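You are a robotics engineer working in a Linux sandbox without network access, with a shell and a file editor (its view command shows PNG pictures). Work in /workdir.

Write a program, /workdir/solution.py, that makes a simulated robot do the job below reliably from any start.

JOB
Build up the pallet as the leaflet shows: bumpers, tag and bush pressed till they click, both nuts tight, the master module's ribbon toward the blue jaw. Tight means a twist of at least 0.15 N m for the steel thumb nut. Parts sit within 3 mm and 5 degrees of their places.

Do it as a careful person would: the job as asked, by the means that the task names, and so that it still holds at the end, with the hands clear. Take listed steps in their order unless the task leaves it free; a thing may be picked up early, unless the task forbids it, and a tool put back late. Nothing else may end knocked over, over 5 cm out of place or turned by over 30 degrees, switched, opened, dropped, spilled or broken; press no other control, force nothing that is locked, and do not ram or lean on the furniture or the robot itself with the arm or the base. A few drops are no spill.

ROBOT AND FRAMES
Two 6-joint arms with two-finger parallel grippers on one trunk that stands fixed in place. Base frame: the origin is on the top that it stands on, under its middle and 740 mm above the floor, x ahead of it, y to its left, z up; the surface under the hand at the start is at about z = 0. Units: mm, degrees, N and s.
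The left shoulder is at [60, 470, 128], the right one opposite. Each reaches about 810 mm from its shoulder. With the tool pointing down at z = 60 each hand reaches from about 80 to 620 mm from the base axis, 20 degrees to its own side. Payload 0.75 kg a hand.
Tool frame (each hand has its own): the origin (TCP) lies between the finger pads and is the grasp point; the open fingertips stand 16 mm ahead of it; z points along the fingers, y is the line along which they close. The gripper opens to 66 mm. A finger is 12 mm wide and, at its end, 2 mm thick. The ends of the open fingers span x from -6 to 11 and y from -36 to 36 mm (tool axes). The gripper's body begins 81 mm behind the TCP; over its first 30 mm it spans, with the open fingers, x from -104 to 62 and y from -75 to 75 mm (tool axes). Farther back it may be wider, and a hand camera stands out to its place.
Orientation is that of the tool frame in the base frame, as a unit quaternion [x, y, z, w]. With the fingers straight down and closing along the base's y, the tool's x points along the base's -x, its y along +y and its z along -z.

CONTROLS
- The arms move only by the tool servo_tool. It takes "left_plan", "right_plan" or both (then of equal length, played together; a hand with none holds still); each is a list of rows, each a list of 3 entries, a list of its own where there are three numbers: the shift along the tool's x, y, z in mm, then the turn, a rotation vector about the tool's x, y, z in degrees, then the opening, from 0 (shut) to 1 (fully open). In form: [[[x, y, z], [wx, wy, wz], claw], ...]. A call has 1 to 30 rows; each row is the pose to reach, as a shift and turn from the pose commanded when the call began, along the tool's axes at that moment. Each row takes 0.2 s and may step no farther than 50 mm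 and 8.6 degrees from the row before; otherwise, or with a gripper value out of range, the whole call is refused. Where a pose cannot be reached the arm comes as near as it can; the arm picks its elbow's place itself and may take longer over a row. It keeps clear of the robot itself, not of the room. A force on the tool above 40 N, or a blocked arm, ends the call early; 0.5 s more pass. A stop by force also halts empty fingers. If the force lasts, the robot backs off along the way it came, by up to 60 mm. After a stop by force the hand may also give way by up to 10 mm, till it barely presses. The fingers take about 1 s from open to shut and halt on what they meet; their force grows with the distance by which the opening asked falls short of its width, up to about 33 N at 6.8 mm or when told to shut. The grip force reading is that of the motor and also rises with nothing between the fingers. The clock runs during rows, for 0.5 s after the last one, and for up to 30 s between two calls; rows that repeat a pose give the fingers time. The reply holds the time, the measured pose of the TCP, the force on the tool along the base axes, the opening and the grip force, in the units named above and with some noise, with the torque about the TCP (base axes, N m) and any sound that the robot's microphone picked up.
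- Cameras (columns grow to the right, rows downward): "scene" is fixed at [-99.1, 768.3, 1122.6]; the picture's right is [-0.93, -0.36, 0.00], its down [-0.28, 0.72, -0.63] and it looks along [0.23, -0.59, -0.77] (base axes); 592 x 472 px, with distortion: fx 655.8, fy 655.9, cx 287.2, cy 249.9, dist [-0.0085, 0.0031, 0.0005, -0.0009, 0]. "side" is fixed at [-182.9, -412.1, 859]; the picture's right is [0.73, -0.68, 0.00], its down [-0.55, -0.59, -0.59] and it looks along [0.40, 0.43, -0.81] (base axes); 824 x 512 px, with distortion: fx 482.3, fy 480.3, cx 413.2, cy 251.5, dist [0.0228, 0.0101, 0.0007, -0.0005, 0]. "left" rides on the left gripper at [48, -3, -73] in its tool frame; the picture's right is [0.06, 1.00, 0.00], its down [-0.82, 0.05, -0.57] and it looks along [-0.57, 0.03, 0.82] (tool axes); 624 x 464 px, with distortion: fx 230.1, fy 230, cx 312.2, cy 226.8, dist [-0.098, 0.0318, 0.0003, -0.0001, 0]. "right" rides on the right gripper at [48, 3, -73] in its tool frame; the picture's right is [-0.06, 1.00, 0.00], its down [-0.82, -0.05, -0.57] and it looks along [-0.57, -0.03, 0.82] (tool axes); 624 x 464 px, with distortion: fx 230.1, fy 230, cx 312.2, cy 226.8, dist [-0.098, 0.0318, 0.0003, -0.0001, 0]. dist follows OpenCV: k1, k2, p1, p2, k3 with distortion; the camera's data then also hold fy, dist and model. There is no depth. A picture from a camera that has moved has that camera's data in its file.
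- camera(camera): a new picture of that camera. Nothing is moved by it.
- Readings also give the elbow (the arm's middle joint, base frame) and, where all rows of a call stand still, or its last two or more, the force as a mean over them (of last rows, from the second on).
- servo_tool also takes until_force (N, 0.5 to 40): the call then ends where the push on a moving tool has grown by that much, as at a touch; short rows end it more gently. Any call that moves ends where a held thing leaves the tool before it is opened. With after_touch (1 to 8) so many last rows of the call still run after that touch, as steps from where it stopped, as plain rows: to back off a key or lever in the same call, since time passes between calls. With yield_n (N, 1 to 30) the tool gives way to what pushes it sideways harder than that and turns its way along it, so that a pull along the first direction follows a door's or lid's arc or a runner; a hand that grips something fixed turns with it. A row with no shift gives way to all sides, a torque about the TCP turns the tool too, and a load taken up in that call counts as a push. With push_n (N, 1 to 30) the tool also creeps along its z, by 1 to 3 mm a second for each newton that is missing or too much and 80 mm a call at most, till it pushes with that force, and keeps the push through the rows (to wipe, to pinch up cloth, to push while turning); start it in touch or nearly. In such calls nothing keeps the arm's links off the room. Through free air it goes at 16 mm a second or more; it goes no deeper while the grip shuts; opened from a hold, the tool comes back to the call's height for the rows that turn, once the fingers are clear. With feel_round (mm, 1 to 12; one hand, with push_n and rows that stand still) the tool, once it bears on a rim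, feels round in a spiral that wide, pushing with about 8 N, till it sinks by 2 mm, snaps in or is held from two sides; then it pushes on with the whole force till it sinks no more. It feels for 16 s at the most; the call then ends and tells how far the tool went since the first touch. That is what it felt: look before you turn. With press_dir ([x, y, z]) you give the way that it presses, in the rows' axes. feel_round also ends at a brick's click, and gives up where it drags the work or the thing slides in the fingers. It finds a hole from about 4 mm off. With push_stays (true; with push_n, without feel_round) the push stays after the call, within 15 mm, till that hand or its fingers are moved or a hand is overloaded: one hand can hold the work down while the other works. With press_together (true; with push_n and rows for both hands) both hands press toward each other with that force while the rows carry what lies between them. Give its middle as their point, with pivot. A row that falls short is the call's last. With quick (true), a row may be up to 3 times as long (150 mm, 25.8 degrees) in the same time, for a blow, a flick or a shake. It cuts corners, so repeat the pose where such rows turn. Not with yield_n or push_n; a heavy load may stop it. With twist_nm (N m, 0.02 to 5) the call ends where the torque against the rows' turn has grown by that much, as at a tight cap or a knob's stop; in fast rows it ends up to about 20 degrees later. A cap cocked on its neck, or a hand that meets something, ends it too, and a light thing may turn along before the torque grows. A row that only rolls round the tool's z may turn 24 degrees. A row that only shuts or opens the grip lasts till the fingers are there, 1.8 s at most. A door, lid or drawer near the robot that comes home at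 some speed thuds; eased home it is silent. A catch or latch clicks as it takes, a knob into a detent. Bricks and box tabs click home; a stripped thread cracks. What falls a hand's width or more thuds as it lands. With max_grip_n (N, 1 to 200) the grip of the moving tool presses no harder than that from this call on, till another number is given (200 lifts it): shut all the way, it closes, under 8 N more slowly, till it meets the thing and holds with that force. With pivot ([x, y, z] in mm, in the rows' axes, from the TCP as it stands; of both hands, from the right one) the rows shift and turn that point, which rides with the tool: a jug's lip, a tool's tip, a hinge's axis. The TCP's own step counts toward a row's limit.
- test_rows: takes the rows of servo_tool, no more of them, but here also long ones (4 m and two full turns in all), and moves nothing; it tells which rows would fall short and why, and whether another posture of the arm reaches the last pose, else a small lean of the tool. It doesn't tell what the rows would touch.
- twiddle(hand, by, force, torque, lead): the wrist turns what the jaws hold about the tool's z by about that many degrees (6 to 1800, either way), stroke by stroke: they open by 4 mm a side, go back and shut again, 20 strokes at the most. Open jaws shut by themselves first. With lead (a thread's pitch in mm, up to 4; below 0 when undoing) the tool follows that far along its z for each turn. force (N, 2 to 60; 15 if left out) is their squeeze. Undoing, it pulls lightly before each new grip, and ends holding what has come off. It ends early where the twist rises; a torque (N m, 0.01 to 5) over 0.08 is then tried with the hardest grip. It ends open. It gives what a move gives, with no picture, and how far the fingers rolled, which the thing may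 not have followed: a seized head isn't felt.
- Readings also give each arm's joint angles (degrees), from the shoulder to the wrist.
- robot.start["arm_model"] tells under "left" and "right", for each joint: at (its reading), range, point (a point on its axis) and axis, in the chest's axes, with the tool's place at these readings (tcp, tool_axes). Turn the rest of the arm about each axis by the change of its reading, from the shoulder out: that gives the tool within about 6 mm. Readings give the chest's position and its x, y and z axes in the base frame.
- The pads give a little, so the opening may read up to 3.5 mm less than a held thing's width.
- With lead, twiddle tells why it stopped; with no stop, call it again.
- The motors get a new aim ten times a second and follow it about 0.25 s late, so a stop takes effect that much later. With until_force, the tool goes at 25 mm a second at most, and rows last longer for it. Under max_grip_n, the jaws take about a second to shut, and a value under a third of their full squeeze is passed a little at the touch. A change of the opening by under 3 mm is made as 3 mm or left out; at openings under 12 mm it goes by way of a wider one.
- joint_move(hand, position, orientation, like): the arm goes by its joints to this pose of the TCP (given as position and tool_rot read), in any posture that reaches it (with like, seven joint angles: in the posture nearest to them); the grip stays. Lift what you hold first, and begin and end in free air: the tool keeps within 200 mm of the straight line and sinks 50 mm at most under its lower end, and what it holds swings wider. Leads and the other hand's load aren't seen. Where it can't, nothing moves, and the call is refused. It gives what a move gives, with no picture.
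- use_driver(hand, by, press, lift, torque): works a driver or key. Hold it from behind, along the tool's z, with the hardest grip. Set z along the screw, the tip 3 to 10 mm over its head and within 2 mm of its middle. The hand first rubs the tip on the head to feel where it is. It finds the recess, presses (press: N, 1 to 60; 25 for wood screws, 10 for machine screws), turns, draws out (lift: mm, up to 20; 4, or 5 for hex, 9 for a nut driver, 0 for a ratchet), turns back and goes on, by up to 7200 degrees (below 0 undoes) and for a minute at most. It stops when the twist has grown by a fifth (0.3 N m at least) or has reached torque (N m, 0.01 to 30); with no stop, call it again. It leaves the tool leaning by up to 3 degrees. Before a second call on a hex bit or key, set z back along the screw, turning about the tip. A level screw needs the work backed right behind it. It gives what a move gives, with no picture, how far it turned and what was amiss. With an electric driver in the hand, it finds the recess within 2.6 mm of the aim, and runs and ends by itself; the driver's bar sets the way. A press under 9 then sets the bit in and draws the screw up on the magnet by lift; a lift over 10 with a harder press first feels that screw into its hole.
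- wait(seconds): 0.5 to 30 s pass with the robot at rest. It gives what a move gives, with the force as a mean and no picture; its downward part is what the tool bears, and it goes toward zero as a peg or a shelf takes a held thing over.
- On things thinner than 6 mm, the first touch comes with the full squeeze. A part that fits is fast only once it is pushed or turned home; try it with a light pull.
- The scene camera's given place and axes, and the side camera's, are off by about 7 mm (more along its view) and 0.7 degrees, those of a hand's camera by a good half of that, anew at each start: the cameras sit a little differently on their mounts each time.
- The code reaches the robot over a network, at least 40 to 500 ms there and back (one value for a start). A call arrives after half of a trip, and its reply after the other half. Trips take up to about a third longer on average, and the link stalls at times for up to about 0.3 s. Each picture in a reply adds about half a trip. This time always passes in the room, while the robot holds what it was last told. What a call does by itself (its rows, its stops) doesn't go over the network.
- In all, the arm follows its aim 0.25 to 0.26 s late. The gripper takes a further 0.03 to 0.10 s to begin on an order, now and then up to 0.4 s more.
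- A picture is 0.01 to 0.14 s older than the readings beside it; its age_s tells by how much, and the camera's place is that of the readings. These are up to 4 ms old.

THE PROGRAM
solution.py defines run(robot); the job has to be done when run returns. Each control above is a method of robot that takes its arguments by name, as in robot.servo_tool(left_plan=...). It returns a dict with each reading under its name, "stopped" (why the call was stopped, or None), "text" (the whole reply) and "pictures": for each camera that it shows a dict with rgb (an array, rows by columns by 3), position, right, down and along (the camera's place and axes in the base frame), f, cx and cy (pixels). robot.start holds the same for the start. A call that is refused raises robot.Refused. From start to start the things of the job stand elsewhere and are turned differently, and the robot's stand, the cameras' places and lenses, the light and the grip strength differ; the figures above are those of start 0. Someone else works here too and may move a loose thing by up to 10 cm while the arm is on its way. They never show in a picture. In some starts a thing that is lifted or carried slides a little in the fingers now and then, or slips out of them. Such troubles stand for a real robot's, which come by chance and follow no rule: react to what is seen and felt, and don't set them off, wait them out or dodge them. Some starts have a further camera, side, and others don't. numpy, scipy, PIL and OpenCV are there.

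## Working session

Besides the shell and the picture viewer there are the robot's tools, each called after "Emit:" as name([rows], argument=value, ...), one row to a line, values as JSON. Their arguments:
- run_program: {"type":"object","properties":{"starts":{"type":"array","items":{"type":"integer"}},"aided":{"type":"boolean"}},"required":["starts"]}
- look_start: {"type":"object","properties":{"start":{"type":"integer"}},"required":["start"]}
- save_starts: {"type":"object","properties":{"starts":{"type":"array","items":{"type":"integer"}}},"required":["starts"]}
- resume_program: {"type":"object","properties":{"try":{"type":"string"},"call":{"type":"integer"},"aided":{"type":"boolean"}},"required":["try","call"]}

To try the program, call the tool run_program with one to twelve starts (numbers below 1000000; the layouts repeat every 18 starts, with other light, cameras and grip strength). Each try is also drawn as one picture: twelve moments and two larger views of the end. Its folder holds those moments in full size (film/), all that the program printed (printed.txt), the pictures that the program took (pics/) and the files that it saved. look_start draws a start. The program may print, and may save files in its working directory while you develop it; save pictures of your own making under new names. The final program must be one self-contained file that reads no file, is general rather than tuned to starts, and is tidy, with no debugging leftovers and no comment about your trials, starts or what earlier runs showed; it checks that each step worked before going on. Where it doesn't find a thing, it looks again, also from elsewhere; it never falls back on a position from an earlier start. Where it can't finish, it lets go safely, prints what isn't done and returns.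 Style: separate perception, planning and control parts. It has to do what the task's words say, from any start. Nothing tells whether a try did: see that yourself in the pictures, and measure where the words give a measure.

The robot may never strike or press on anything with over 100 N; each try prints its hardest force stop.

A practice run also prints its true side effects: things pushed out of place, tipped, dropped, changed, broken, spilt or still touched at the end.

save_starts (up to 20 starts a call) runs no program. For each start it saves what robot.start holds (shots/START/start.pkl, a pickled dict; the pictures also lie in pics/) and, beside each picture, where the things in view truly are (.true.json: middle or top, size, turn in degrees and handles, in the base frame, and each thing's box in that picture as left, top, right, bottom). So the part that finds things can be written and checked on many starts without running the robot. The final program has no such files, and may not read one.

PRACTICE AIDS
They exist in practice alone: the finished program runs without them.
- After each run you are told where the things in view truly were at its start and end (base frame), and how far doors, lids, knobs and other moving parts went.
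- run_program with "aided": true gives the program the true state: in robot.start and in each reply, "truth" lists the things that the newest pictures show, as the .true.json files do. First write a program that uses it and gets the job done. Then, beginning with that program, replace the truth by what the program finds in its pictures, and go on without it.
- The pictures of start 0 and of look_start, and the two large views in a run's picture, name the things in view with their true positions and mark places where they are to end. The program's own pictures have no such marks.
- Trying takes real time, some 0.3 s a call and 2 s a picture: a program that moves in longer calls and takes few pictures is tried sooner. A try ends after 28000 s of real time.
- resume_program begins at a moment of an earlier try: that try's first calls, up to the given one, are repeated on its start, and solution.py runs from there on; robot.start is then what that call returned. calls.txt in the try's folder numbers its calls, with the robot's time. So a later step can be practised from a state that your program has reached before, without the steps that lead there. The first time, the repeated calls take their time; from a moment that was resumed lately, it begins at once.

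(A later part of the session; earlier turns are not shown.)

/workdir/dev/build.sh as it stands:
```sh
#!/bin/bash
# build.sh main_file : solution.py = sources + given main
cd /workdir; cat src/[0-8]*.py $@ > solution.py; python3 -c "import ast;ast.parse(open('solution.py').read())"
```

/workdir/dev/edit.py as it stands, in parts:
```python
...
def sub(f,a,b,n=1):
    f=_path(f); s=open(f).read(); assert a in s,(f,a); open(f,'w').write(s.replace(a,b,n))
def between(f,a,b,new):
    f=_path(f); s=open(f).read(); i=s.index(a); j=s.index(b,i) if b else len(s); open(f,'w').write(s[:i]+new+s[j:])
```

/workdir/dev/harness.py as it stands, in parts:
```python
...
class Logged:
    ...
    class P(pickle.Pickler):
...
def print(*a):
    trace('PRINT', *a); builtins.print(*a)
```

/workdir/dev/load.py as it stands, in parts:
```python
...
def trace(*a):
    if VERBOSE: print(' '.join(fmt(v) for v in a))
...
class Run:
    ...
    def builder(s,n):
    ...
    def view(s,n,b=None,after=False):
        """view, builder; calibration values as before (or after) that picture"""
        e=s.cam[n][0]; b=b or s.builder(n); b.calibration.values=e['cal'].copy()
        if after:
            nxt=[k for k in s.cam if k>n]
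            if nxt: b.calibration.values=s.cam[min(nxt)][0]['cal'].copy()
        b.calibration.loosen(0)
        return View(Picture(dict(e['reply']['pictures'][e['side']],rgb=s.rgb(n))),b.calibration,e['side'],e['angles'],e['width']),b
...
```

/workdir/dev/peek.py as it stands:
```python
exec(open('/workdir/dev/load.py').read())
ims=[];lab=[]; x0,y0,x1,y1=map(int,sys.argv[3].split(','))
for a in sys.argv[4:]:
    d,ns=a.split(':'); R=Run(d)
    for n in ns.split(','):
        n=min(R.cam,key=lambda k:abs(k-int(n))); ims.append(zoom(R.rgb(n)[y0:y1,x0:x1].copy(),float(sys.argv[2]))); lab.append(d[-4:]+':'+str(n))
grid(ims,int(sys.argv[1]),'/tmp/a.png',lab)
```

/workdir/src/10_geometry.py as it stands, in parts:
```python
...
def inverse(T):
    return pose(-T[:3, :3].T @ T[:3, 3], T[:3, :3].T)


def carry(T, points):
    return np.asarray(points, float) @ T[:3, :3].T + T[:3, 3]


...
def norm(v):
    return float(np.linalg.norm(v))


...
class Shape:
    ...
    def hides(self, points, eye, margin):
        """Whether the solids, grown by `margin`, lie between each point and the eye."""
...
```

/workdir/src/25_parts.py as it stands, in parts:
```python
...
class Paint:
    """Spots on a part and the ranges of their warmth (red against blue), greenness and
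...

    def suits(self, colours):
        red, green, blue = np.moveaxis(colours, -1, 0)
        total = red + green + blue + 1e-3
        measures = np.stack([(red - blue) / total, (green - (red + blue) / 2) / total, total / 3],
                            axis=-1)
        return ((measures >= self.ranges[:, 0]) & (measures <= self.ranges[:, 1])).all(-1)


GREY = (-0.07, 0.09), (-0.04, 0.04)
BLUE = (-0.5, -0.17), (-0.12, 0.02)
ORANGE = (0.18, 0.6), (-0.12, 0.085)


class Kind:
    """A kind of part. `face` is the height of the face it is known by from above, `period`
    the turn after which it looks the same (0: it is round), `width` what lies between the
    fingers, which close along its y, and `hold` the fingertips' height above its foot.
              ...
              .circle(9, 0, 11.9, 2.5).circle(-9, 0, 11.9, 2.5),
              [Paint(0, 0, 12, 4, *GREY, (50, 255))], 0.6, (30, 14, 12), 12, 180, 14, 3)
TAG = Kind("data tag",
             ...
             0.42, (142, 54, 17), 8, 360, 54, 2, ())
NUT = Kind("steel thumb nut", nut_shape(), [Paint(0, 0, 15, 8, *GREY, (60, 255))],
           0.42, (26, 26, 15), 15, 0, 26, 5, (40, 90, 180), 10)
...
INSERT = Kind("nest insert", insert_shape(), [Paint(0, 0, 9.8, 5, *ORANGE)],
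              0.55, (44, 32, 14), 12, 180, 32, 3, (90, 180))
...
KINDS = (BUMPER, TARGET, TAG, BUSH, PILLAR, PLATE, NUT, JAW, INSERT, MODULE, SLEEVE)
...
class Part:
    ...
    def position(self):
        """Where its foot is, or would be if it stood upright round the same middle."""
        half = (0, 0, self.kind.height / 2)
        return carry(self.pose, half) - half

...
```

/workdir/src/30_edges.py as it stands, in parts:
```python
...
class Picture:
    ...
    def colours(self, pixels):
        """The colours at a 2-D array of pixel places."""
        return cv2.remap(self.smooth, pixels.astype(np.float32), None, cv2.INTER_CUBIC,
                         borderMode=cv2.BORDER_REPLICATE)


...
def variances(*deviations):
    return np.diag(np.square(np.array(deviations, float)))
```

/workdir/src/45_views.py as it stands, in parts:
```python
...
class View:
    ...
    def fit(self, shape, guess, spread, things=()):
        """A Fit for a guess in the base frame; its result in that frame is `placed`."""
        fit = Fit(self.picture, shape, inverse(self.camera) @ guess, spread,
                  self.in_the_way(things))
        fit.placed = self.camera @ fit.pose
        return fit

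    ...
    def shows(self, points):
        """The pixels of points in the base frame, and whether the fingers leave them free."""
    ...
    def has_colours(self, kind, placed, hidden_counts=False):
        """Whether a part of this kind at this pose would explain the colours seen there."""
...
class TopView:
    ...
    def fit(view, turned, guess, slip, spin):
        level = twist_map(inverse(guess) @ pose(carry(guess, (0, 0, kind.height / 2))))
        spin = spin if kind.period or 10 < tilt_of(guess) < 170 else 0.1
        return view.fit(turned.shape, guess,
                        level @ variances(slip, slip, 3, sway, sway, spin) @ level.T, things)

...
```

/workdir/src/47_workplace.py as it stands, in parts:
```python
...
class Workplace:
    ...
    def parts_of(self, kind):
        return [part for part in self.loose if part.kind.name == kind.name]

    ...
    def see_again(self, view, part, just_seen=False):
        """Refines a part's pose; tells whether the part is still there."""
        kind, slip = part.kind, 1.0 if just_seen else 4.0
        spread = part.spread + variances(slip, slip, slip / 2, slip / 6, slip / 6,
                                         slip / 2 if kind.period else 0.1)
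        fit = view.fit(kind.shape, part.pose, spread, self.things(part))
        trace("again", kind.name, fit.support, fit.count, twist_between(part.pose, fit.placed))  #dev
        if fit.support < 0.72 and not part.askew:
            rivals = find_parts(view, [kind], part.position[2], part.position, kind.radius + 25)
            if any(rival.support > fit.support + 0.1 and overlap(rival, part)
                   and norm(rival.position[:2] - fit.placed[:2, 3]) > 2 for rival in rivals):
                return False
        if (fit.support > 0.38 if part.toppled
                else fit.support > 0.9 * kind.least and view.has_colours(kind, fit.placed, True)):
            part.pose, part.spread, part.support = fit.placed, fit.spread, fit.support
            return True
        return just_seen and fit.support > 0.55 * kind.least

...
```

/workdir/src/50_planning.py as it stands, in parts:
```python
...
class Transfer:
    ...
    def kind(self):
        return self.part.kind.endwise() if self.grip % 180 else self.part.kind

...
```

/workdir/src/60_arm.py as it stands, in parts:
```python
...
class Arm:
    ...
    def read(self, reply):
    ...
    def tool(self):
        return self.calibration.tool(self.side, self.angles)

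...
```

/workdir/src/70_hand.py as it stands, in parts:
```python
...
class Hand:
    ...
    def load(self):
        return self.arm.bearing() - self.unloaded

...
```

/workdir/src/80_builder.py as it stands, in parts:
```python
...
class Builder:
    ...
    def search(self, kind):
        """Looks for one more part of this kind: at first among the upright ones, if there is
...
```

```bash
cd /workdir; awk '$1>=700' runs/051_start168/trace.txt | cut -c1-170 | grep -v "found $" | grep -vE "stroke|centre|twist|  low" | head -60; grep -m1 loose runs/051_start168/trace.txt | cut -c1-900; sed -n 1,305p src/45_views.py
```

```text
718 at seat ((0.61 96 [-0.0 -0.0 1.4 1.2 0.7 0.0]) (0.68 96 [0.1 0.0 2.3 2.0 1.8 0.0]))
718 TRUTH [-5.6 5.3] (42.00 57.00) 0 -88.00
718 STATE
720 found ((insert 0.91))
720 STATE
720 ===== right (relay [158.0 -64.0]) [316.3 -116.5 4.4] 19.52
723 again nest insert 0.85 119 [-0.1 0.3 -0.7 -0.1 0.7 0.2]
723 PRINT Trying again: the nest insert isn't where it was seen
723 STATE
748 found ((insert 0.92))
748 STATE
748 ===== right (relay [158.0 -64.0]) [316.2 -115.9 4.4] 19.44
751 again nest insert 0.73 115 [-1.0 0.3 -0.8 0.2 -0.7 -0.0]
751 PRINT Trying again: the nest insert isn't where it was seen
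751 STATE
776 found ((insert 0.92))
776 STATE
776 ===== right (relay [158.0 -64.0]) [316.1 -115.9 4.6] 59.40
779 again nest insert 0.84 118 [-0.8 0.7 -0.4 0.4 0.5 -0.1]
779 PRINT Trying again: the nest insert isn't where it was seen
779 STATE
804 found ((insert 0.94))
804 STATE
804 ===== right (relay [158.0 -64.0]) [315.9 -115.9 4.1] 59.28
807 again nest insert 0.73 119 [-1.4 -0.0 0.3 -0.5 -0.5 -0.1]
807 PRINT Trying again: the nest insert isn't where it was seen
807 STATE
832 found ((insert 0.93))
832 STATE
832 ===== right (relay [158.0 -64.0]) [316.3 -116.0 4.2] 99.33
835 again nest insert 0.85 118 [-0.6 0.5 -0.3 -0.1 0.9 0.1]
835 PRINT Trying again: the nest insert isn't where it was seen
835 STATE
860 found ((insert 0.93))
860 STATE
860 ===== right (relay [158.0 -64.0]) [316.1 -116.1 4.6] 99.37
863 again nest insert 0.72 119 [-1.2 0.2 -0.4 -0.9 0.1 -0.2]
863 PRINT Trying again: the nest insert isn't where it was seen
863 STATE
888 found ((insert 0.93))
888 STATE
888 ===== right (relay [158.0 -64.0]) [316.4 -115.7 4.4] 139.34
891 again nest insert 0.88 117 [-0.9 0.7 -0.9 -0.3 0.9 0.2]
891 PRINT Trying again: the nest insert isn't where it was seen
891 STATE
916 found ((insert 0.92))
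916 STATE
916 ===== right (relay [158.0 -64.0]) [316.2 -116.3 4.2] 139.51
919 again nest insert 0.75 119 [-0.4 -0.1 -0.2 -0.3 -1.0 -0.2]
919 PRINT Trying again: the nest insert isn't where it was seen
919 STATE
944 found ((insert 0.92))
944 STATE
944 ===== right (relay [158.0 -64.0]) [316.2 -116.1 4.1] 179.45
947 again nest insert 0.85 119 [-0.9 0.7 -0.4 0.6 1.0 -0.1]
947 PRINT Trying again: the nest insert isn't where it was seen
947 STATE
972 found ((insert 0.93))
972 STATE
972 ===== right (relay [158.0 -64.0]) [316.2 -116.5 4.5] 179.41
41 loose (( block [345.8 -180.1 3.2] 0.83) (mb nut [293.0 -226.1 3.2] 0.82) (module [373.0 -241.1 3.8] 0.56) (pillar [316.5 -279.6 7.7] 0.55) (target [250.4 -129.5 4.0] 0.75) (e bush [209.6 -197.9 4.9] 0.82) (bumper [235.4 -254.0 6.0] 0.69) (bumper [260.3 -307.2 3.0] 0.69) ( plate [338.2 388.8 5.4] 0.77) (bumper [210.1 458.3 4.5] 0.82) (pillar [275.4 459.3 2.4] 0.80) (bumper [209.6 400.3 5.4] 0.71) (sleeve [276.2 327.8 1.5] 0.73) (mb nut [275.3 398.6 6.0] 0.61) (ta tag [211.3 338.2 3.3] 0.72))


# ======================================================================================
# Perception: finding things in the picture of a hand's camera
# ======================================================================================

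class View:
    """A hand camera's picture and where it was taken from."""

    def __init__(self, picture, calibration, side, angles, opening):
        self.picture, self.calibration = picture, calibration
        self.side, self.angles = side, angles
        self.fingers = gripper_shape(opening)

    @property
    def tool(self):
        return self.calibration.tool(self.side, self.angles)

    @property
    def camera(self):
        return self.calibration.camera(self.side, self.angles)

    def in_the_way(self, things):
        """The fingers and the given (shape, pose) pairs, as a Fit takes them."""
        back = inverse(self.camera)
        return [(self.fingers, inverse(self.calibration.mount(self.side)), 1.0)] + [
            (shape, back @ placed, 1.2) for shape, placed in things]

    def fit(self, shape, guess, spread, things=()):
        """A Fit for a guess in the base frame; its result in that frame is `placed`."""
        fit = Fit(self.picture, shape, inverse(self.camera) @ guess, spread,
                  self.in_the_way(things))
        fit.placed = self.camera @ fit.pose
        return fit

    def support(self, shape, placed, things=()):
        """How well the picture bears out a shape at just this pose."""
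        return Outline(self.picture, shape, inverse(self.camera) @ placed,
                       self.in_the_way(things), 3).support()

    def sight_fingers(self):
        """Corrects the camera's mount by the fingers."""
        fit = Fit(self.picture, self.fingers, *self.calibration.expectation(self.side, None))
        if fit.support > 0.5:
            self.calibration.add(self.side, None, fit)

    def sight_pallet(self, shape, things=()):
        """Corrects the calibration by the pallet; tells whether it was where expected."""
        fit = Fit(self.picture, shape, *self.calibration.expectation(self.side, self.angles),
                  self.in_the_way(things))
        seen = fit.support > 0.5 and fit.support * fit.count > 30
        if not seen or fit.surprise > 3: trace("pallet", self.side, fit.support, fit.count, fit.count and fit.surprise)  #dev
        if seen:
            self.calibration.add(self.side, self.angles, fit)
        return seen

    def seek_pallet(self, shape):
        """The same for a calibration that may still be far off."""
        fit = find_pallet(self, shape)
        if fit:
            self.calibration.add(self.side, self.angles, fit)
        return bool(fit)

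    def shows(self, points):
        """The pixels of points in the base frame, and whether the fingers leave them free."""
        seen = carry(inverse(self.camera), points)
        pixels = self.picture.project(seen)
        free = (seen[:, 2] > 0.5 * np.hypot(seen[:, 0], seen[:, 1])) & self.picture.inside(pixels)
        mount = self.calibration.mount(self.side)
        free[free] = ~self.fingers.hides(carry(mount, seen[free]), mount[:3, 3], 2.0)
        return pixels, free

    def has_colours(self, kind, placed, hidden_counts=False):
        """Whether a part of this kind at this pose would explain the colours seen there."""
        def borne_out(paint):
            pixels, free = self.shows(carry(placed, paint.spots))
            if free.mean() < 0.7:
                return hidden_counts
            free &= ~kind.shape.hides(paint.spots + (0, 0, 1.2), eye, 0.0)
            return free.sum() < 4 or paint.suits(
                np.median(self.picture.colours(pixels[None, free])[0], axis=0))

        eye = (inverse(placed) @ self.camera)[:3, 3]
        return all(borne_out(paint) for paint in kind.paints)

    def hue_share(self, kind, middle):
        """How much of the picture about this point has the colour of such a part."""
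        spots = np.vstack([ring(*middle, share * kind.radius) for share in (0.2, 0.45, 0.7)])
        pixels, free = self.shows(spots)
        return float(np.mean(kind.paints[0].suits(self.picture.colours(pixels[None])[0]) & free))


class TopView:
    """A view redrawn from above, true to scale on a level plane. Columns run along the
    base's x and rows along its y."""

    def __init__(self, view, height, pitch, centre=None, radius=300):
        eye = view.camera[:3, 3]
        if centre is None:
            centre, radius = eye[:2], min(radius, 1.25 * (eye[2] - height))
        self.pitch, self.corner = pitch, np.asarray(centre[:2]) - radius
        knots = np.linspace(0, 2 * radius, 81)
        x, y = np.meshgrid(self.corner[0] + knots, self.corner[1] + knots)
        pixels, free = view.shows(np.c_[x.ravel(), y.ravel(), np.full(x.size, height)])
        table = np.c_[pixels, free].reshape(81, 81, 3).astype(np.float32)
        at = np.arange(0, 2 * radius, pitch, dtype=np.float32) * np.float32(40 / radius)
        table = cv2.remap(table, *np.meshgrid(at, at), cv2.INTER_LINEAR)
        column, row, columns, rows = cv2.boundingRect((table[:, :, 2] > 0.6).astype(np.uint8))
        table = table[row:row + max(rows, 1), column:column + max(columns, 1)]
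        self.corner = self.place(row, column)
        self.valid = table[:, :, 2] > 0.6
        self.image = view.picture.colours(table[:, :, :2])

    def place(self, row, column):
        return self.corner + self.pitch * np.hstack([column, row])


def peaks_of(score, apart, most):
    """Rows and columns of the highest local maxima."""
    crest = cv2.dilate(score, np.ones((2 * apart + 1, 2 * apart + 1), np.uint8))
    rows, columns = np.nonzero((score == crest) & (score > 0))
    order = np.argsort(-score[rows, columns])[:most]
    return list(zip(rows[order], columns[order]))


def find_pallet(view, shape):
    """Looks for a dark square of the pallet's size and returns the best Fit there, if any."""
    top = TopView(view, DECK, 4.0, view.camera[:3, 3], 360)
    valid = top.valid.astype(np.float32)
    shade = np.log(top.image.max(2).clip(20, None))
    dark = np.tanh(4 * (np.percentile(shade[top.valid], 65) - 0.4 - shade)) * valid
    offsets = np.stack(np.meshgrid(*[np.arange(-36, 37) * top.pitch] * 2), axis=2)
    yaws, scores = np.arange(0, 90, 5), []
    for yaw in yaws:
        reach = np.abs(offsets @ turn((0, 0, yaw))[:2, :2]).max(2)
        pattern = np.select([reach < 80, reach < 104], [1, -1], 0).astype(np.float32)
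        scores.append(cv2.filter2D(dark, -1, pattern, borderType=cv2.BORDER_CONSTANT))
    scores = np.array(scores, np.float32)
    for row, column in peaks_of(scores.max(0), 15, 2):
        yaw = yaws[scores[:, row, column].argmax()]
        fits = [view.fit(shape, flat_pose(*top.place(row, column), 0, yaw + quarter),
                         variances(6, 6, 8, 3.5, 3.5, 2.5)) for quarter in (0, 90, 180, 270)]
        fits = [view.fit(shape, fit.placed, variances(2, 2, 3, 1.5, 1.5, 1)) for fit in fits]
        best = max(fits, key=lambda fit: fit.support)
        if best.count * (best.support - 0.45) > 45:
            return best
    return None


def face_pattern(kind, yaw, pitch):
    """The edge field of a part's face as seen from above."""
    points, tangents, _ = kind.shape.edge_points(np.array([0, 0, 1e4]), 0.5e-4 * pitch)
    on_face = np.abs(points[:, 2] - kind.face) < 2.5
    spin = turn((0, 0, yaw))[:2, :2].T
    half = int(kind.radius / pitch) + 2
    cells = np.rint(points[on_face, :2] @ spin / pitch).astype(int) + half
    pattern = np.zeros((2 * half + 1, 2 * half + 1, 2), np.float32)
    np.add.at(pattern, (cells[:, 1], cells[:, 0]), -doubled(tangents[on_face, :2] @ spin))
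    return pattern / on_face.sum()


def likely_places(view, kind, floor, centre, radius):
    """Poses at which the edges of a kind's face match the picture, the best first."""
    pitch = max(0.8, (view.camera[2, 3] - floor) / 220)
    top = TopView(view, floor + kind.face, pitch, centre, radius)
    field = edge_field(top.image, 0.9, 7.0) * top.valid[:, :, None]
    step = np.clip(170 / kind.radius, 2.5, 12)
    yaws = np.linspace(0, 180, int(180 / step), endpoint=False) if kind.period else np.zeros(1)
    best = np.zeros(top.valid.shape, np.float32)
    best_yaw = best.copy()
    for yaw in yaws:
        pattern = face_pattern(kind, yaw, pitch)
        score = sum(cv2.filter2D(field[:, :, k], -1, pattern[:, :, k]) for k in (0, 1))
        best_yaw[score > best], best = yaw, np.maximum(best, score)
    return [flat_pose(*top.place(row, column), floor, best_yaw[row, column] + flip)
            for row, column in peaks_of(best * (best > 0.12), 5, 25)
            for flip in ((0, 180) if kind.period == 360 else (0,))]


def find_parts(view, kinds, floor=TRAY, centre=None, radius=300, sway=0.7):
    """The parts of the given kinds that stand at about the floor's height, upright within
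    about `sway` degrees."""
    found = []
    for kind in kinds:
        guesses = [guess for guess in likely_places(view, kind, floor, centre, radius)
                   if view.has_colours(kind, guess)]
        for guess in guesses[:6]:
            fit = view.fit(kind.shape, guess,
                           variances(1.5, 1.5, 2.5, sway, sway, 3 if kind.period else 0.1))
            if fit.support > kind.least and fit.count > 20 and view.has_colours(kind, fit.placed):
                found.append(Part(kind, fit.placed, fit.spread, fit.support))
    return without_overlaps(found)


def busy_places(view, kind, floor):
    """Places where a patch of a part's size holds edges of all directions, the best first."""
    top = TopView(view, floor + kind.height / 2, 1.5)
    field = edge_field(top.image, 0.9, 7.0) * cv2.erode(top.valid.astype(np.uint8),
                                                        np.ones((7, 7), np.uint8))[:, :, None]
    blur = 0.7 * kind.radius / top.pitch
    score = (cv2.GaussianBlur(np.linalg.norm(field, axis=2), (0, 0), blur)
             - np.linalg.norm(cv2.GaussianBlur(field, (0, 0), blur), axis=2))
    return [np.r_[top.place(row, column), floor]
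            for row, column in peaks_of(score * (score > 0.04), int(blur), 30)]


def identify(views, kind, place, things, tilts, sway):
    """The part that explains most edges at a place, or None. It lies within about `sway`
    degrees of one of the tilts."""
    def fit(view, turned, guess, slip, spin):
        level = twist_map(inverse(guess) @ pose(carry(guess, (0, 0, kind.height / 2))))
        spin = spin if kind.period or 10 < tilt_of(guess) < 170 else 0.1
        return view.fit(turned.shape, guess,
                        level @ variances(slip, slip, 3, sway, sway, spin) @ level.T, things)

    def score(reading):
        return sum(fit.count * (fit.support - 0.3) for fit in reading[1:])

    def leads(slip):
        return sorted(((turned, fit(views[0], turned, guess, slip, 10))
                       for turned, guess in kind.ways_to_lie(place, tilts)), key=score)[-10:]

    def middle(fit):
        return carry(fit.placed, (0, 0, kind.height / 2))

    _, rough = leads(4.5)[-1]
    if rough.support < 0.42:
        return None
    place = (*middle(rough)[:2], place[2])
    turned, *fits = best = max(
        ((turned, lead, *(fit(view, turned, lead.placed, 2.5, 4) for view in views[1:]))
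         for turned, lead in leads(2.5)), key=score)
    support = float(np.mean([fit.support for fit in fits]))
    all_round = np.mean([fit.count and fit.outline.least_support() for fit in fits])
    hue = max(view.hue_share(kind, middle(fit)) for view, fit in zip(views, fits))
    trace("identify", kind.name[-6:], middle(fits[0]), tilt_of(fits[0].placed), bearing_of(fits[0].placed), turned.width, [f.count for f in fits], [f.support for f in fits], score(best) / len(views), "round", all_round, "hue", hue)  #dev
    if support < 0.45 or score(best) < 10 * len(views) or all_round < 0.35 or hue < 0.15:
        return None
    return Part(turned, fits[0].placed, fits[0].spread, support)


def dots_in(view):
    """Places, at about the pallet's height, of patches that may be the nest plate's dot."""
    picture, eye, (face, dot, _) = view.picture, view.camera[:3, 3], PLATE.paints
    mask = dot.suits(picture.smooth).astype(np.uint8)
    for (*_, width, height, area), middle in zip(*cv2.connectedComponentsWithStats(mask)[2:]):
        about = middle + ring(0, 0, 0, 0.75)[:, :2] * (width, height)
        ray = view.camera[:3, :3] @ picture.rays(middle)[0]
        if (12 < area < 1500 and area > 0.5 * width * height and ray[2] < -0.5 * norm(ray)
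                and face.suits(picture.colours(about[None])).mean() > 0.7):
            yield eye + ray * (DECK - eye[2]) / ray[2]


def slants_about(view, dot):
    """The nest plate's poses with its dot at a place whose outline suits the picture best,
    one for either way that it may be rolled."""
    origin = pose(-PLATE.paints[1].spots.mean(0))
    corners = carry(origin, [(i * PLATE.length / 2, j * PLATE.breadth / 2, PLATE.face)
                             for i, j in ((1, 1), (-1, 1), (-1, -1), (1, -1), (1, 1))])
    outline = np.linspace(corners[:-1], corners[1:], 7, axis=1).reshape(-1, 3)
    field = cv2.GaussianBlur(view.picture.edges, (0, 0), 2.5)
    for rolls in (range(-60, 1, 10), range(0, 61, 10)):
        turns = list(itertools.product(range(0, 360, 3), range(-24, 25, 6), rolls))
        rotations = Rotation.from_euler("ZYX", turns, degrees=True).as_matrix()
        points = dot + (rotations @ outline.T).transpose(0, 2, 1).reshape(-1, 3)
        pixels = view.picture.project(carry(inverse(view.camera), points)).reshape(-1, 7, 2)
        along = doubled(np.diff(pixels, axis=1).reshape(-1, 2))
        along /= np.linalg.norm(along, axis=1, keepdims=True) + 1e-9
        middles = ((pixels[:, 1:] + pixels[:, :-1]) / 2).astype(np.float32)
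        found = cv2.remap(field, middles.reshape(len(turns), -1, 2), None, cv2.INTER_LINEAR)
        merit = -(found * along.reshape(found.shape)).sum((1, 2))
        yield pose(dot, rotations[merit.argmax()]) @ origin


def find_plate(view, dot, things):
    """The nest plate at whatever slant and height, with its dot in line with a place; or None."""
    def score(fit):
        return fit.count * (fit.support - 0.45)

    eye = view.camera[:3, 3]
    fits = [view.fit(PLATE.shape, guess, variances(3, 3, 5, 5, 4, 2), things)
            for height in range(10, 80, 11)
            for guess in slants_about(view, eye + (dot - eye) * (eye[2] - height) / (eye - dot)[2])]
    best = max((view.fit(PLATE.shape, fit.placed, variances(1, 1, 3, 4, 2, 1), things)
                for fit in sorted(fits, key=score)[-3:]), key=score)
    trace("plate", best.support, best.count, best.placed[:3, 3], tilt_of(best.placed))  #dev
    if score(best) > 35 and view.has_colours(PLATE, best.placed):
        return Part(PLATE, best.placed, variances(2, 2, 3, 2, 1.5, 1), best.support)
    return None


def overlap(first, second):
    """Whether the middle of either part lies within the plan of the other."""
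    def within(part, other):
        x, y, _ = np.abs(turn((0, 0, -bearing_of(other.pose))) @ (part.position - other.position))
        return x < other.kind.length / 2 + 3 and y < other.kind.breadth / 2 + 3
    return within(first, second) or within(second, first)


def without_overlaps(parts):
    kept = []
    for part in sorted(parts, key=lambda part: -part.merit):
        if not any(overlap(part, other) for other in kept):
            kept.append(part)
    return kept
```

```bash
cd /workdir; cat > /tmp/v12.py <<'EOF'
exec(open('/workdir/dev/load.py').read())
R=Run('051_start168')
def measures(view,kind,placed):
    out=[]
    for paint in kind.paints:
        pixels,free=view.shows(carry(placed,paint.spots)); c=np.median(view.picture.colours(pixels[None,free])[0],axis=0)
        r,g,b=c; t=c.sum(); out.append((c,(r-b)/t,(g-(r+b)/2)/t,t/3,paint.suits(c)))
    return out
for n in (720,723,748,751):
    v,b=R.view(n); p=R.builder(722).workplace.parts_of(INSERT)[0]
    f=v.fit(INSERT.shape,p.pose,variances(3,3,2,1,1,2)); print(n,f.support,measures(v,INSERT,f.placed))
EOF
OMP_NUM_THREADS=1 python3 /tmp/v12.py; python3 dev/peek.py 2 1 0,0,624,464 051_start168:720,723
```

```text
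720 0.9135413419446483 [(array([237.65, 195.18,  75.32], dtype=float32), np.float32(0.31944832), np.float32(0.07614321), np.float32(169.38245), np.True_)]
723 0.8529469616182085 [(array([254.58, 254.61, 126.27], dtype=float32), np.float32(0.20191991), np.float32(0.10100701), np.float32(211.8207), np.False_)]
748 0.924914807568326 [(array([236.34, 197.66,  80.82], dtype=float32), np.float32(0.30208212), np.float32(0.07590804), np.float32(171.6074), np.True_)]
751 0.7314335836089112 [(array([254.92, 254.87, 151.36], dtype=float32), np.float32(0.1566464), np.float32(0.07823657), np.float32(220.38188), np.False_)]
```

View /tmp/a.png

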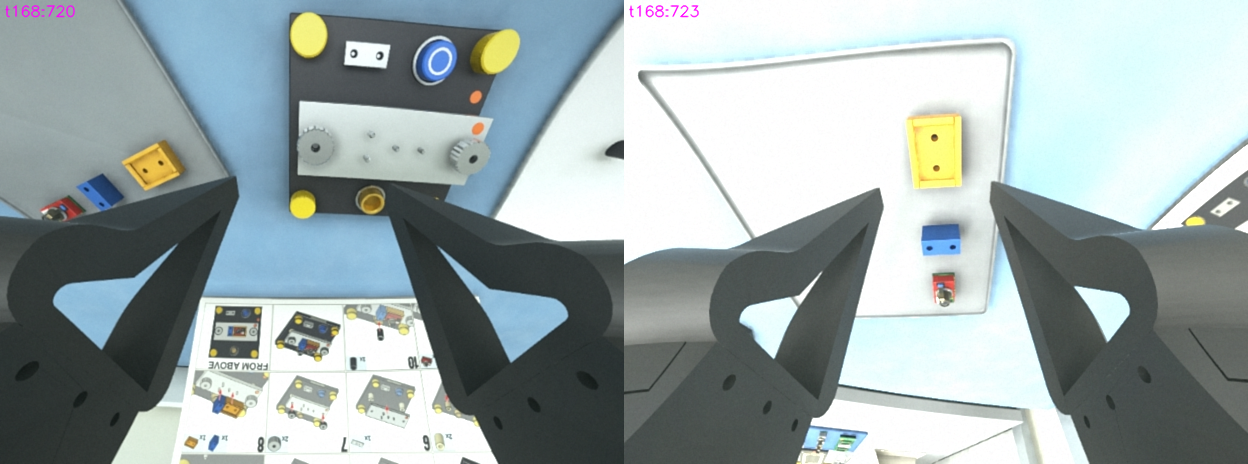

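```bash
cd /workdir; for f in runs/0[345]*_start*/trace.txt; do grep -B1 "isn't where it was seen" $f | grep again | awk -v f=$f '{s=$0; sub(/.*again /,"",s); print substr(f,6,12), $1, s}'; done | awk '{for(i=3;i<=NF;i++) if($i ~ /^0\.[0-9][0-9]$/){ if($i>0.5) print; break}}' | cut -c1-90 | grep -v start168; cat > /tmp/v13.py <<'EOF'
exec(open('/workdir/dev/load.py').read())
import re
rows=[]
for d in sorted(glob.glob('/workdir/runs/05[01]_start*')+glob.glob('/workdir/runs/04[5689]_start*')):
    d=os.path.basename(d)
    try: R=Run(d)
    except Exception as e: continue
    for n,l in R.lines:
        m=re.match(r'\d+ again (.*?) (0\.\d+|1\.00) ',l)
        if not m or float(m.group(2))<0.55 or n not in R.cam: continue
        kind=[k for k in KINDS if k.name==m.group(1)][0]
        v,b=R.view(n); ps=[p for p in b.workplace.parts_of(kind) if not p.askew]
        if not ps: continue
        p=min(ps,key=lambda p:norm(p.position[:2]-v.tool[:2,3]))
        f=v.fit(kind.shape,p.pose,p.spread+variances(4,4,2,.7,.7,2 if kind.period else .1))
        if f.support<0.55: continue
        eye=(inverse(f.placed)@v.camera)[:3,3]
        for i,paint in enumerate(kind.paints):
            pixels,free=v.shows(carry(f.placed,paint.spots))
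            if free.mean()<0.7: continue
            free&=~kind.shape.hides(paint.spots+(0,0,1.2),eye,0.0)
            if free.sum()<4: continue
            rows.append((d,n,kind.name,i,np.median(v.picture.colours(pixels[None,free])[0],axis=0)))
pickle.dump(rows,open('/tmp/colrows.pkl','wb')); print(len(rows))
EOF
OMP_NUM_THREADS=1 timeout 560 python3 /tmp/v13.py
```

```text
046_start130 1292 steel thumb nut 0.74 27 [-5.3 5.5 -4.3 0.8 0.2 -0.0]
047_start136 424 nest plate 0.53 260 [3.2 -6.2 -1.8 0.1 0.2 -3.8]
048_start136 468 nest plate 0.51 255 [0.7 -5.7 -1.8 0.2 0.4 -3.9]
049_start145 400 nest plate 0.59 242 [-2.0 -5.5 1.7 0.2 0.3 -4.8]
2435
```

```bash
cd /workdir; cat > /tmp/v14.py <<'EOF'
exec(open('/workdir/dev/load.py').read())
rows=pickle.load(open('/tmp/colrows.pkl','rb'))
for kind in KINDS:
    for i,paint in enumerate(kind.paints):
        C=np.array([r[4] for r in rows if r[2]==kind.name and r[3]==i]); N=[r[:2] for r in rows if r[2]==kind.name and r[3]==i]
        if not len(C): continue
        t=C.sum(1); M=np.c_[(C[:,0]-C[:,2])/t,(C[:,1]-(C[:,0]+C[:,2])/2)/t,t/3]
        ok=paint.suits(C)
        print('%-16s %d n=%d clipped %d fail %d'%(kind.name,i,len(C),(C.max(1)>250).sum(),(~ok).sum()),' '.join('%.3f..%.3f (%g..%g)'%(M[:,k].min(),M[:,k].max(),*paint.ranges[k]) for k in range(3)))
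        for k in np.nonzero(~ok)[0][:5]: print('       ',N[k],C[k].round(),M[k].round(3))
EOF
OMP_NUM_THREADS=1 python3 /tmp/v14.py
```

```text
corner bumper    0 n=503 clipped 22 fail 0 0.162..0.422 (0.1..0.5) 0.079..0.158 (0.055..0.2) 65.261..219.107 (0..255)
switch target    0 n=111 clipped 2 fail 0 -0.027..0.068 (-0.07..0.09) -0.003..0.028 (-0.04..0.04) 52.914..254.758 (50..255)
data tag         0 n=110 clipped 0 fail 0 -0.391..-0.237 (-0.5..-0.17) -0.072..-0.038 (-0.12..0.02) 61.031..144.180 (0..255)
sleeve bush      0 n=183 clipped 2 fail 0 0.196..0.332 (0.04..0.4) 0.040..0.083 (0.01..0.12) 65.120..206.748 (0..255)
spacer pillar    0 n=216 clipped 18 fail 0 -0.000..0.125 (-0.03..0.18) 0.000..0.038 (-0.02..0.06) 121.624..254.524 (90..255)
nest plate       0 n=107 clipped 0 fail 0 -0.046..0.062 (-0.07..0.09) -0.010..0.019 (-0.04..0.04) 134.281..222.704 (75..255)
nest plate       1 n=99 clipped 10 fail 1 0.038..0.426 (0.12..0.6) -0.083..0.003 (-0.15..0.085) 103.312..209.482 (0..255)
        ('049_start145', 400) [221. 211. 197.] [  0.04   0.   209.48]
nest plate       2 n=87 clipped 17 fail 0 -0.047..0.054 (-0.1..0.17) -0.011..0.012 (-0.05..0.05) 159.486..254.835 (0..255)
steel thumb nut  0 n=184 clipped 5 fail 1 -0.030..0.057 (-0.07..0.09) -0.013..0.018 (-0.04..0.04) 57.213..254.901 (60..255)
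        ('046_start130', 1292) [60. 57. 54.] [ 0.03  0.   57.21]
jaw block        0 n=130 clipped 0 fail 0 -0.360..-0.247 (-0.5..-0.17) -0.054..-0.021 (-0.12..0.02) 51.899..152.384 (0..255)
nest insert      0 n=143 clipped 11 fail 11 0.157..0.384 (0.18..0.6) 0.017..0.112 (-0.12..0.085) 79.814..220.369 (0..255)
        ('051_start168', 723) [255. 255. 126.] [  0.2    0.1  211.82]
        ('051_start168', 751) [255. 255. 151.] [  0.16   0.08 220.37]
        ('051_start168', 779) [254. 255. 116.] [  0.22   0.11 208.21]
        ('051_start168', 807) [254. 254. 136.] [  0.18   0.09 214.79]
        ('051_start168', 835) [255. 255. 123.] [  0.21   0.1  210.73]
master module    0 n=150 clipped 0 fail 0 0.193..0.453 (0.08..0.6) -0.190..-0.091 (-0.25..0.01) 46.512..127.728 (0..255)
master module    1 n=150 clipped 0 fail 0 -0.005..0.074 (-0.07..0.16) -0.013..0.014 (-0.07..0.04) 104.231..224.191 (80..255)
master module    2 n=150 clipped 0 fail 0 -0.041..0.123 (-0.1..0.15) 0.049..0.238 (0.01..0.4) 41.590..114.885 (0..150)
lens sleeve      0 n=112 clipped 0 fail 0 -0.047..0.059 (-0.12..0.12) -0.014..0.024 (-0.06..0.06) 29.883..66.455 (0..100)
```

```bash
cd /workdir; cat > /tmp/e1.py <<'EOF'
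exec(open('/workdir/dev/edit.py').read())
between('25_parts.py','    def suits(self, colours):','GREY = ','''    def suits(self, colours):
        """Whether colours lie within the ranges. Red and green that are clipped in a bright
        picture may truly be stronger."""
        clipped = (colours > 250) & (colours[..., 2:] < 225)
        return np.any([self.within(colours * (1 + clipped * np.array(gain)))
                       for gain in (0, (0.3, 0, 0), 0.3)], axis=0)

    def within(self, colours):
        red, green, blue = np.moveaxis(colours, -1, 0)
        total = red + green + blue + 1e-3
        measures = np.stack([(red - blue) / total, (green - (red + blue) / 2) / total, total / 3],
                            axis=-1)
        return ((measures >= self.ranges[:, 0]) & (measures <= self.ranges[:, 1])).all(-1)


''')
sub('25_parts.py','[Paint(0, 0, 12, 4, *GREY, (50, 255))]','[Paint(0, 0, 12, 4, *GREY, (42, 255))]')
sub('25_parts.py','[Paint(0, 0, 15, 8, *GREY, (60, 255))]','[Paint(0, 0, 15, 8, *GREY, (50, 255))]')
sub('47_workplace.py','''        if (fit.support > 0.38 if part.toppled
                else fit.support > 0.9 * kind.least and view.has_colours(kind, fit.placed, True)):
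''','''        coloured = view.has_colours(kind, fit.placed, True)
        if fit.support > (0.38 if part.toppled else 0.9 * kind.least if coloured else 0.8):
''')
EOF
python3 /tmp/e1.py; OMP_NUM_THREADS=1 python3 /tmp/v14.py | grep -v "fail 0"; cat > /tmp/v15.py <<'EOF'
import glob,re,numpy as np,collections
num=lambda s:[float(x) for x in re.findall(r'-?\d+\.\d+',s)]
st=collections.defaultdict(list); P=[]
for f in sorted(glob.glob('runs/04[0-9]_start*/trace.txt')+glob.glob('runs/05*_start*/trace.txt')):
    cur=None
    for l in open(f):
        if '=====' in l or 'PRINT' in l:
            if cur and cur['s']:
                st[cur['k']].append(len(cur['s']))
                if cur['k']=='nest plate': P.append((f[5:17],cur))
            m=re.search(r'(left|right) ([a-z ]+) at',l); cur=dict(k=m.group(2),s=[],side=m.group(1)) if m and 'finish' not in l else None
        elif cur and ' seated ' in l: cur['s'].append(num(l))
for k,v in st.items(): print(k,sorted(collections.Counter(v).items()))
for f,c in P:
    if len(c['s'])>1: print(f,c['side'],c['s'])
print(np.array([c['s'][-1] for f,c in P if len(c['s'])==1]).mean(0))
EOF
python3 /tmp/v15.py
```

```text
nest plate       1 n=99 clipped 10 fail 1 0.038..0.426 (0.12..0.6) -0.083..0.003 (-0.15..0.085) 103.312..209.482 (0..255)
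        ('049_start145', 400) [221. 211. 197.] [  0.04   0.   209.48]
corner bumper [(1, 344)]
switch target [(1, 86)]
data tag [(1, 85)]
sleeve bush [(1, 85)]
spacer pillar [(1, 167), (2, 1)]
nest plate [(1, 58), (2, 18), (3, 4), (4, 2), (5, 1), (9, 1)]
steel thumb nut [(1, 157), (2, 4), (3, 3)]
nest insert [(1, 77)]
jaw block [(1, 77)]
master module [(1, 75)]
lens sleeve [(1, 75), (2, 2)]
040_start60/ left [[0.5, -0.5, 7.5], [-0.0, -0.1, -0.5]]
040_start63/ left [[0.3, -0.5, 7.9], [0.0, -0.7, -0.3]]
040_start64/ left [[0.1, -1.0, 7.9], [-0.1, -0.5, 0.1]]
040_start65/ left [[-0.1, -0.3, 7.5], [0.2, -0.2, -0.5]]
040_start68/ left [[-0.1, -0.2, 8.0], [0.2, -0.4, -0.3]]
041_start70/ left [[0.0, -0.1, 4.3], [-0.4, -0.5, -0.1]]
041_start71/ left [[0.4, -0.6, 3.9], [0.3, -0.3, -0.1]]
041_start73/ left [[0.5, -0.5, 7.6], [0.3, -0.7, -0.4]]
041_start75/ left [[0.5, -0.9, 7.8], [-0.2, -0.3, -0.5]]
041_start76/ right [[0.3, 0.8, 8.0], [0.2, 0.1, 4.0], [0.3, 0.1, 8.3], [0.2, 0.4, -0.2]]
041_start80/ left [[0.6, -0.7, 8.2], [-0.0, -0.9, -0.2]]
042_start81/ left [[0.6, -1.1, 7.9], [-0.2, -0.1, -0.2]]
045_start124 left [[0.3, -0.0, 3.9], [-0.3, -0.7, -0.3]]
045_start128 left [[0.5, -0.2, 4.3], [-0.4, 0.0, -0.0]]
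045_start208 left [[0.4, -0.8, 8.2], [-0.2, -0.4, 3.9], [0.2, -0.2, 4.2], [0.1, -0.4, -0.1]]
046_start132 left [[0.3, -0.2, 7.6], [0.1, -0.7, 7.8], [0.4, 0.1, -0.6]]
047_start135 left [[0.4, -0.3, 3.8], [0.7, -0.6, -0.1]]
047_start136 left [[0.8, -0.6, 7.9], [0.5, -0.8, 8.0], [-0.2, -0.1, -0.4]]
048_start141 right [[0.6, 0.1, 8.0], [0.0, 0.1, -0.2]]
050_start150 left [[0.6, -0.5, 8.0], [-0.3, -0.2, -0.4]]
050_start155 left [[0.2, -0.2, 8.0], [0.3, 0.2, 7.9], [0.2, -0.1, 8.0], [0.4, 0.4, 7.8], [-0.3, 0.0, -0.3]]
050_start158 left [[-0.0, -0.2, 8.0], [-0.2, -0.2, 7.8], [0.5, 0.3, -0.5]]
051_start166 right [[0.5, 0.3, 8.0], [-0.4, -0.4, -0.3]]
051_start168 left [[0.3, -0.2, 4.0], [0.0, -0.4, 8.2], [0.0, -0.6, -0.2]]
051_start170 left [[0.1, -0.4, 8.4], [0.0, 0.0, 8.1], [0.4, 0.5, 8.2], [0.3, -0.2, 8.3], [0.5, 0.2, 8.0], [0.2, -0.1, 7.9], [0.4, -0.3, 7.8], [0.1, 0.5, 8.0], [0.5, 0.2, 7.8]]
051_start170 left [[0.1, -0.1, 8.3], [0.3, 0.3, -0.2]]
[ 0.06206897 -0.20344828 -0.14137931]
```

```bash
cd /workdir; dev/build.sh dev/harness.py; awk 'length>100 && !/#dev/' src/*.py
```

```text
(no output)
```

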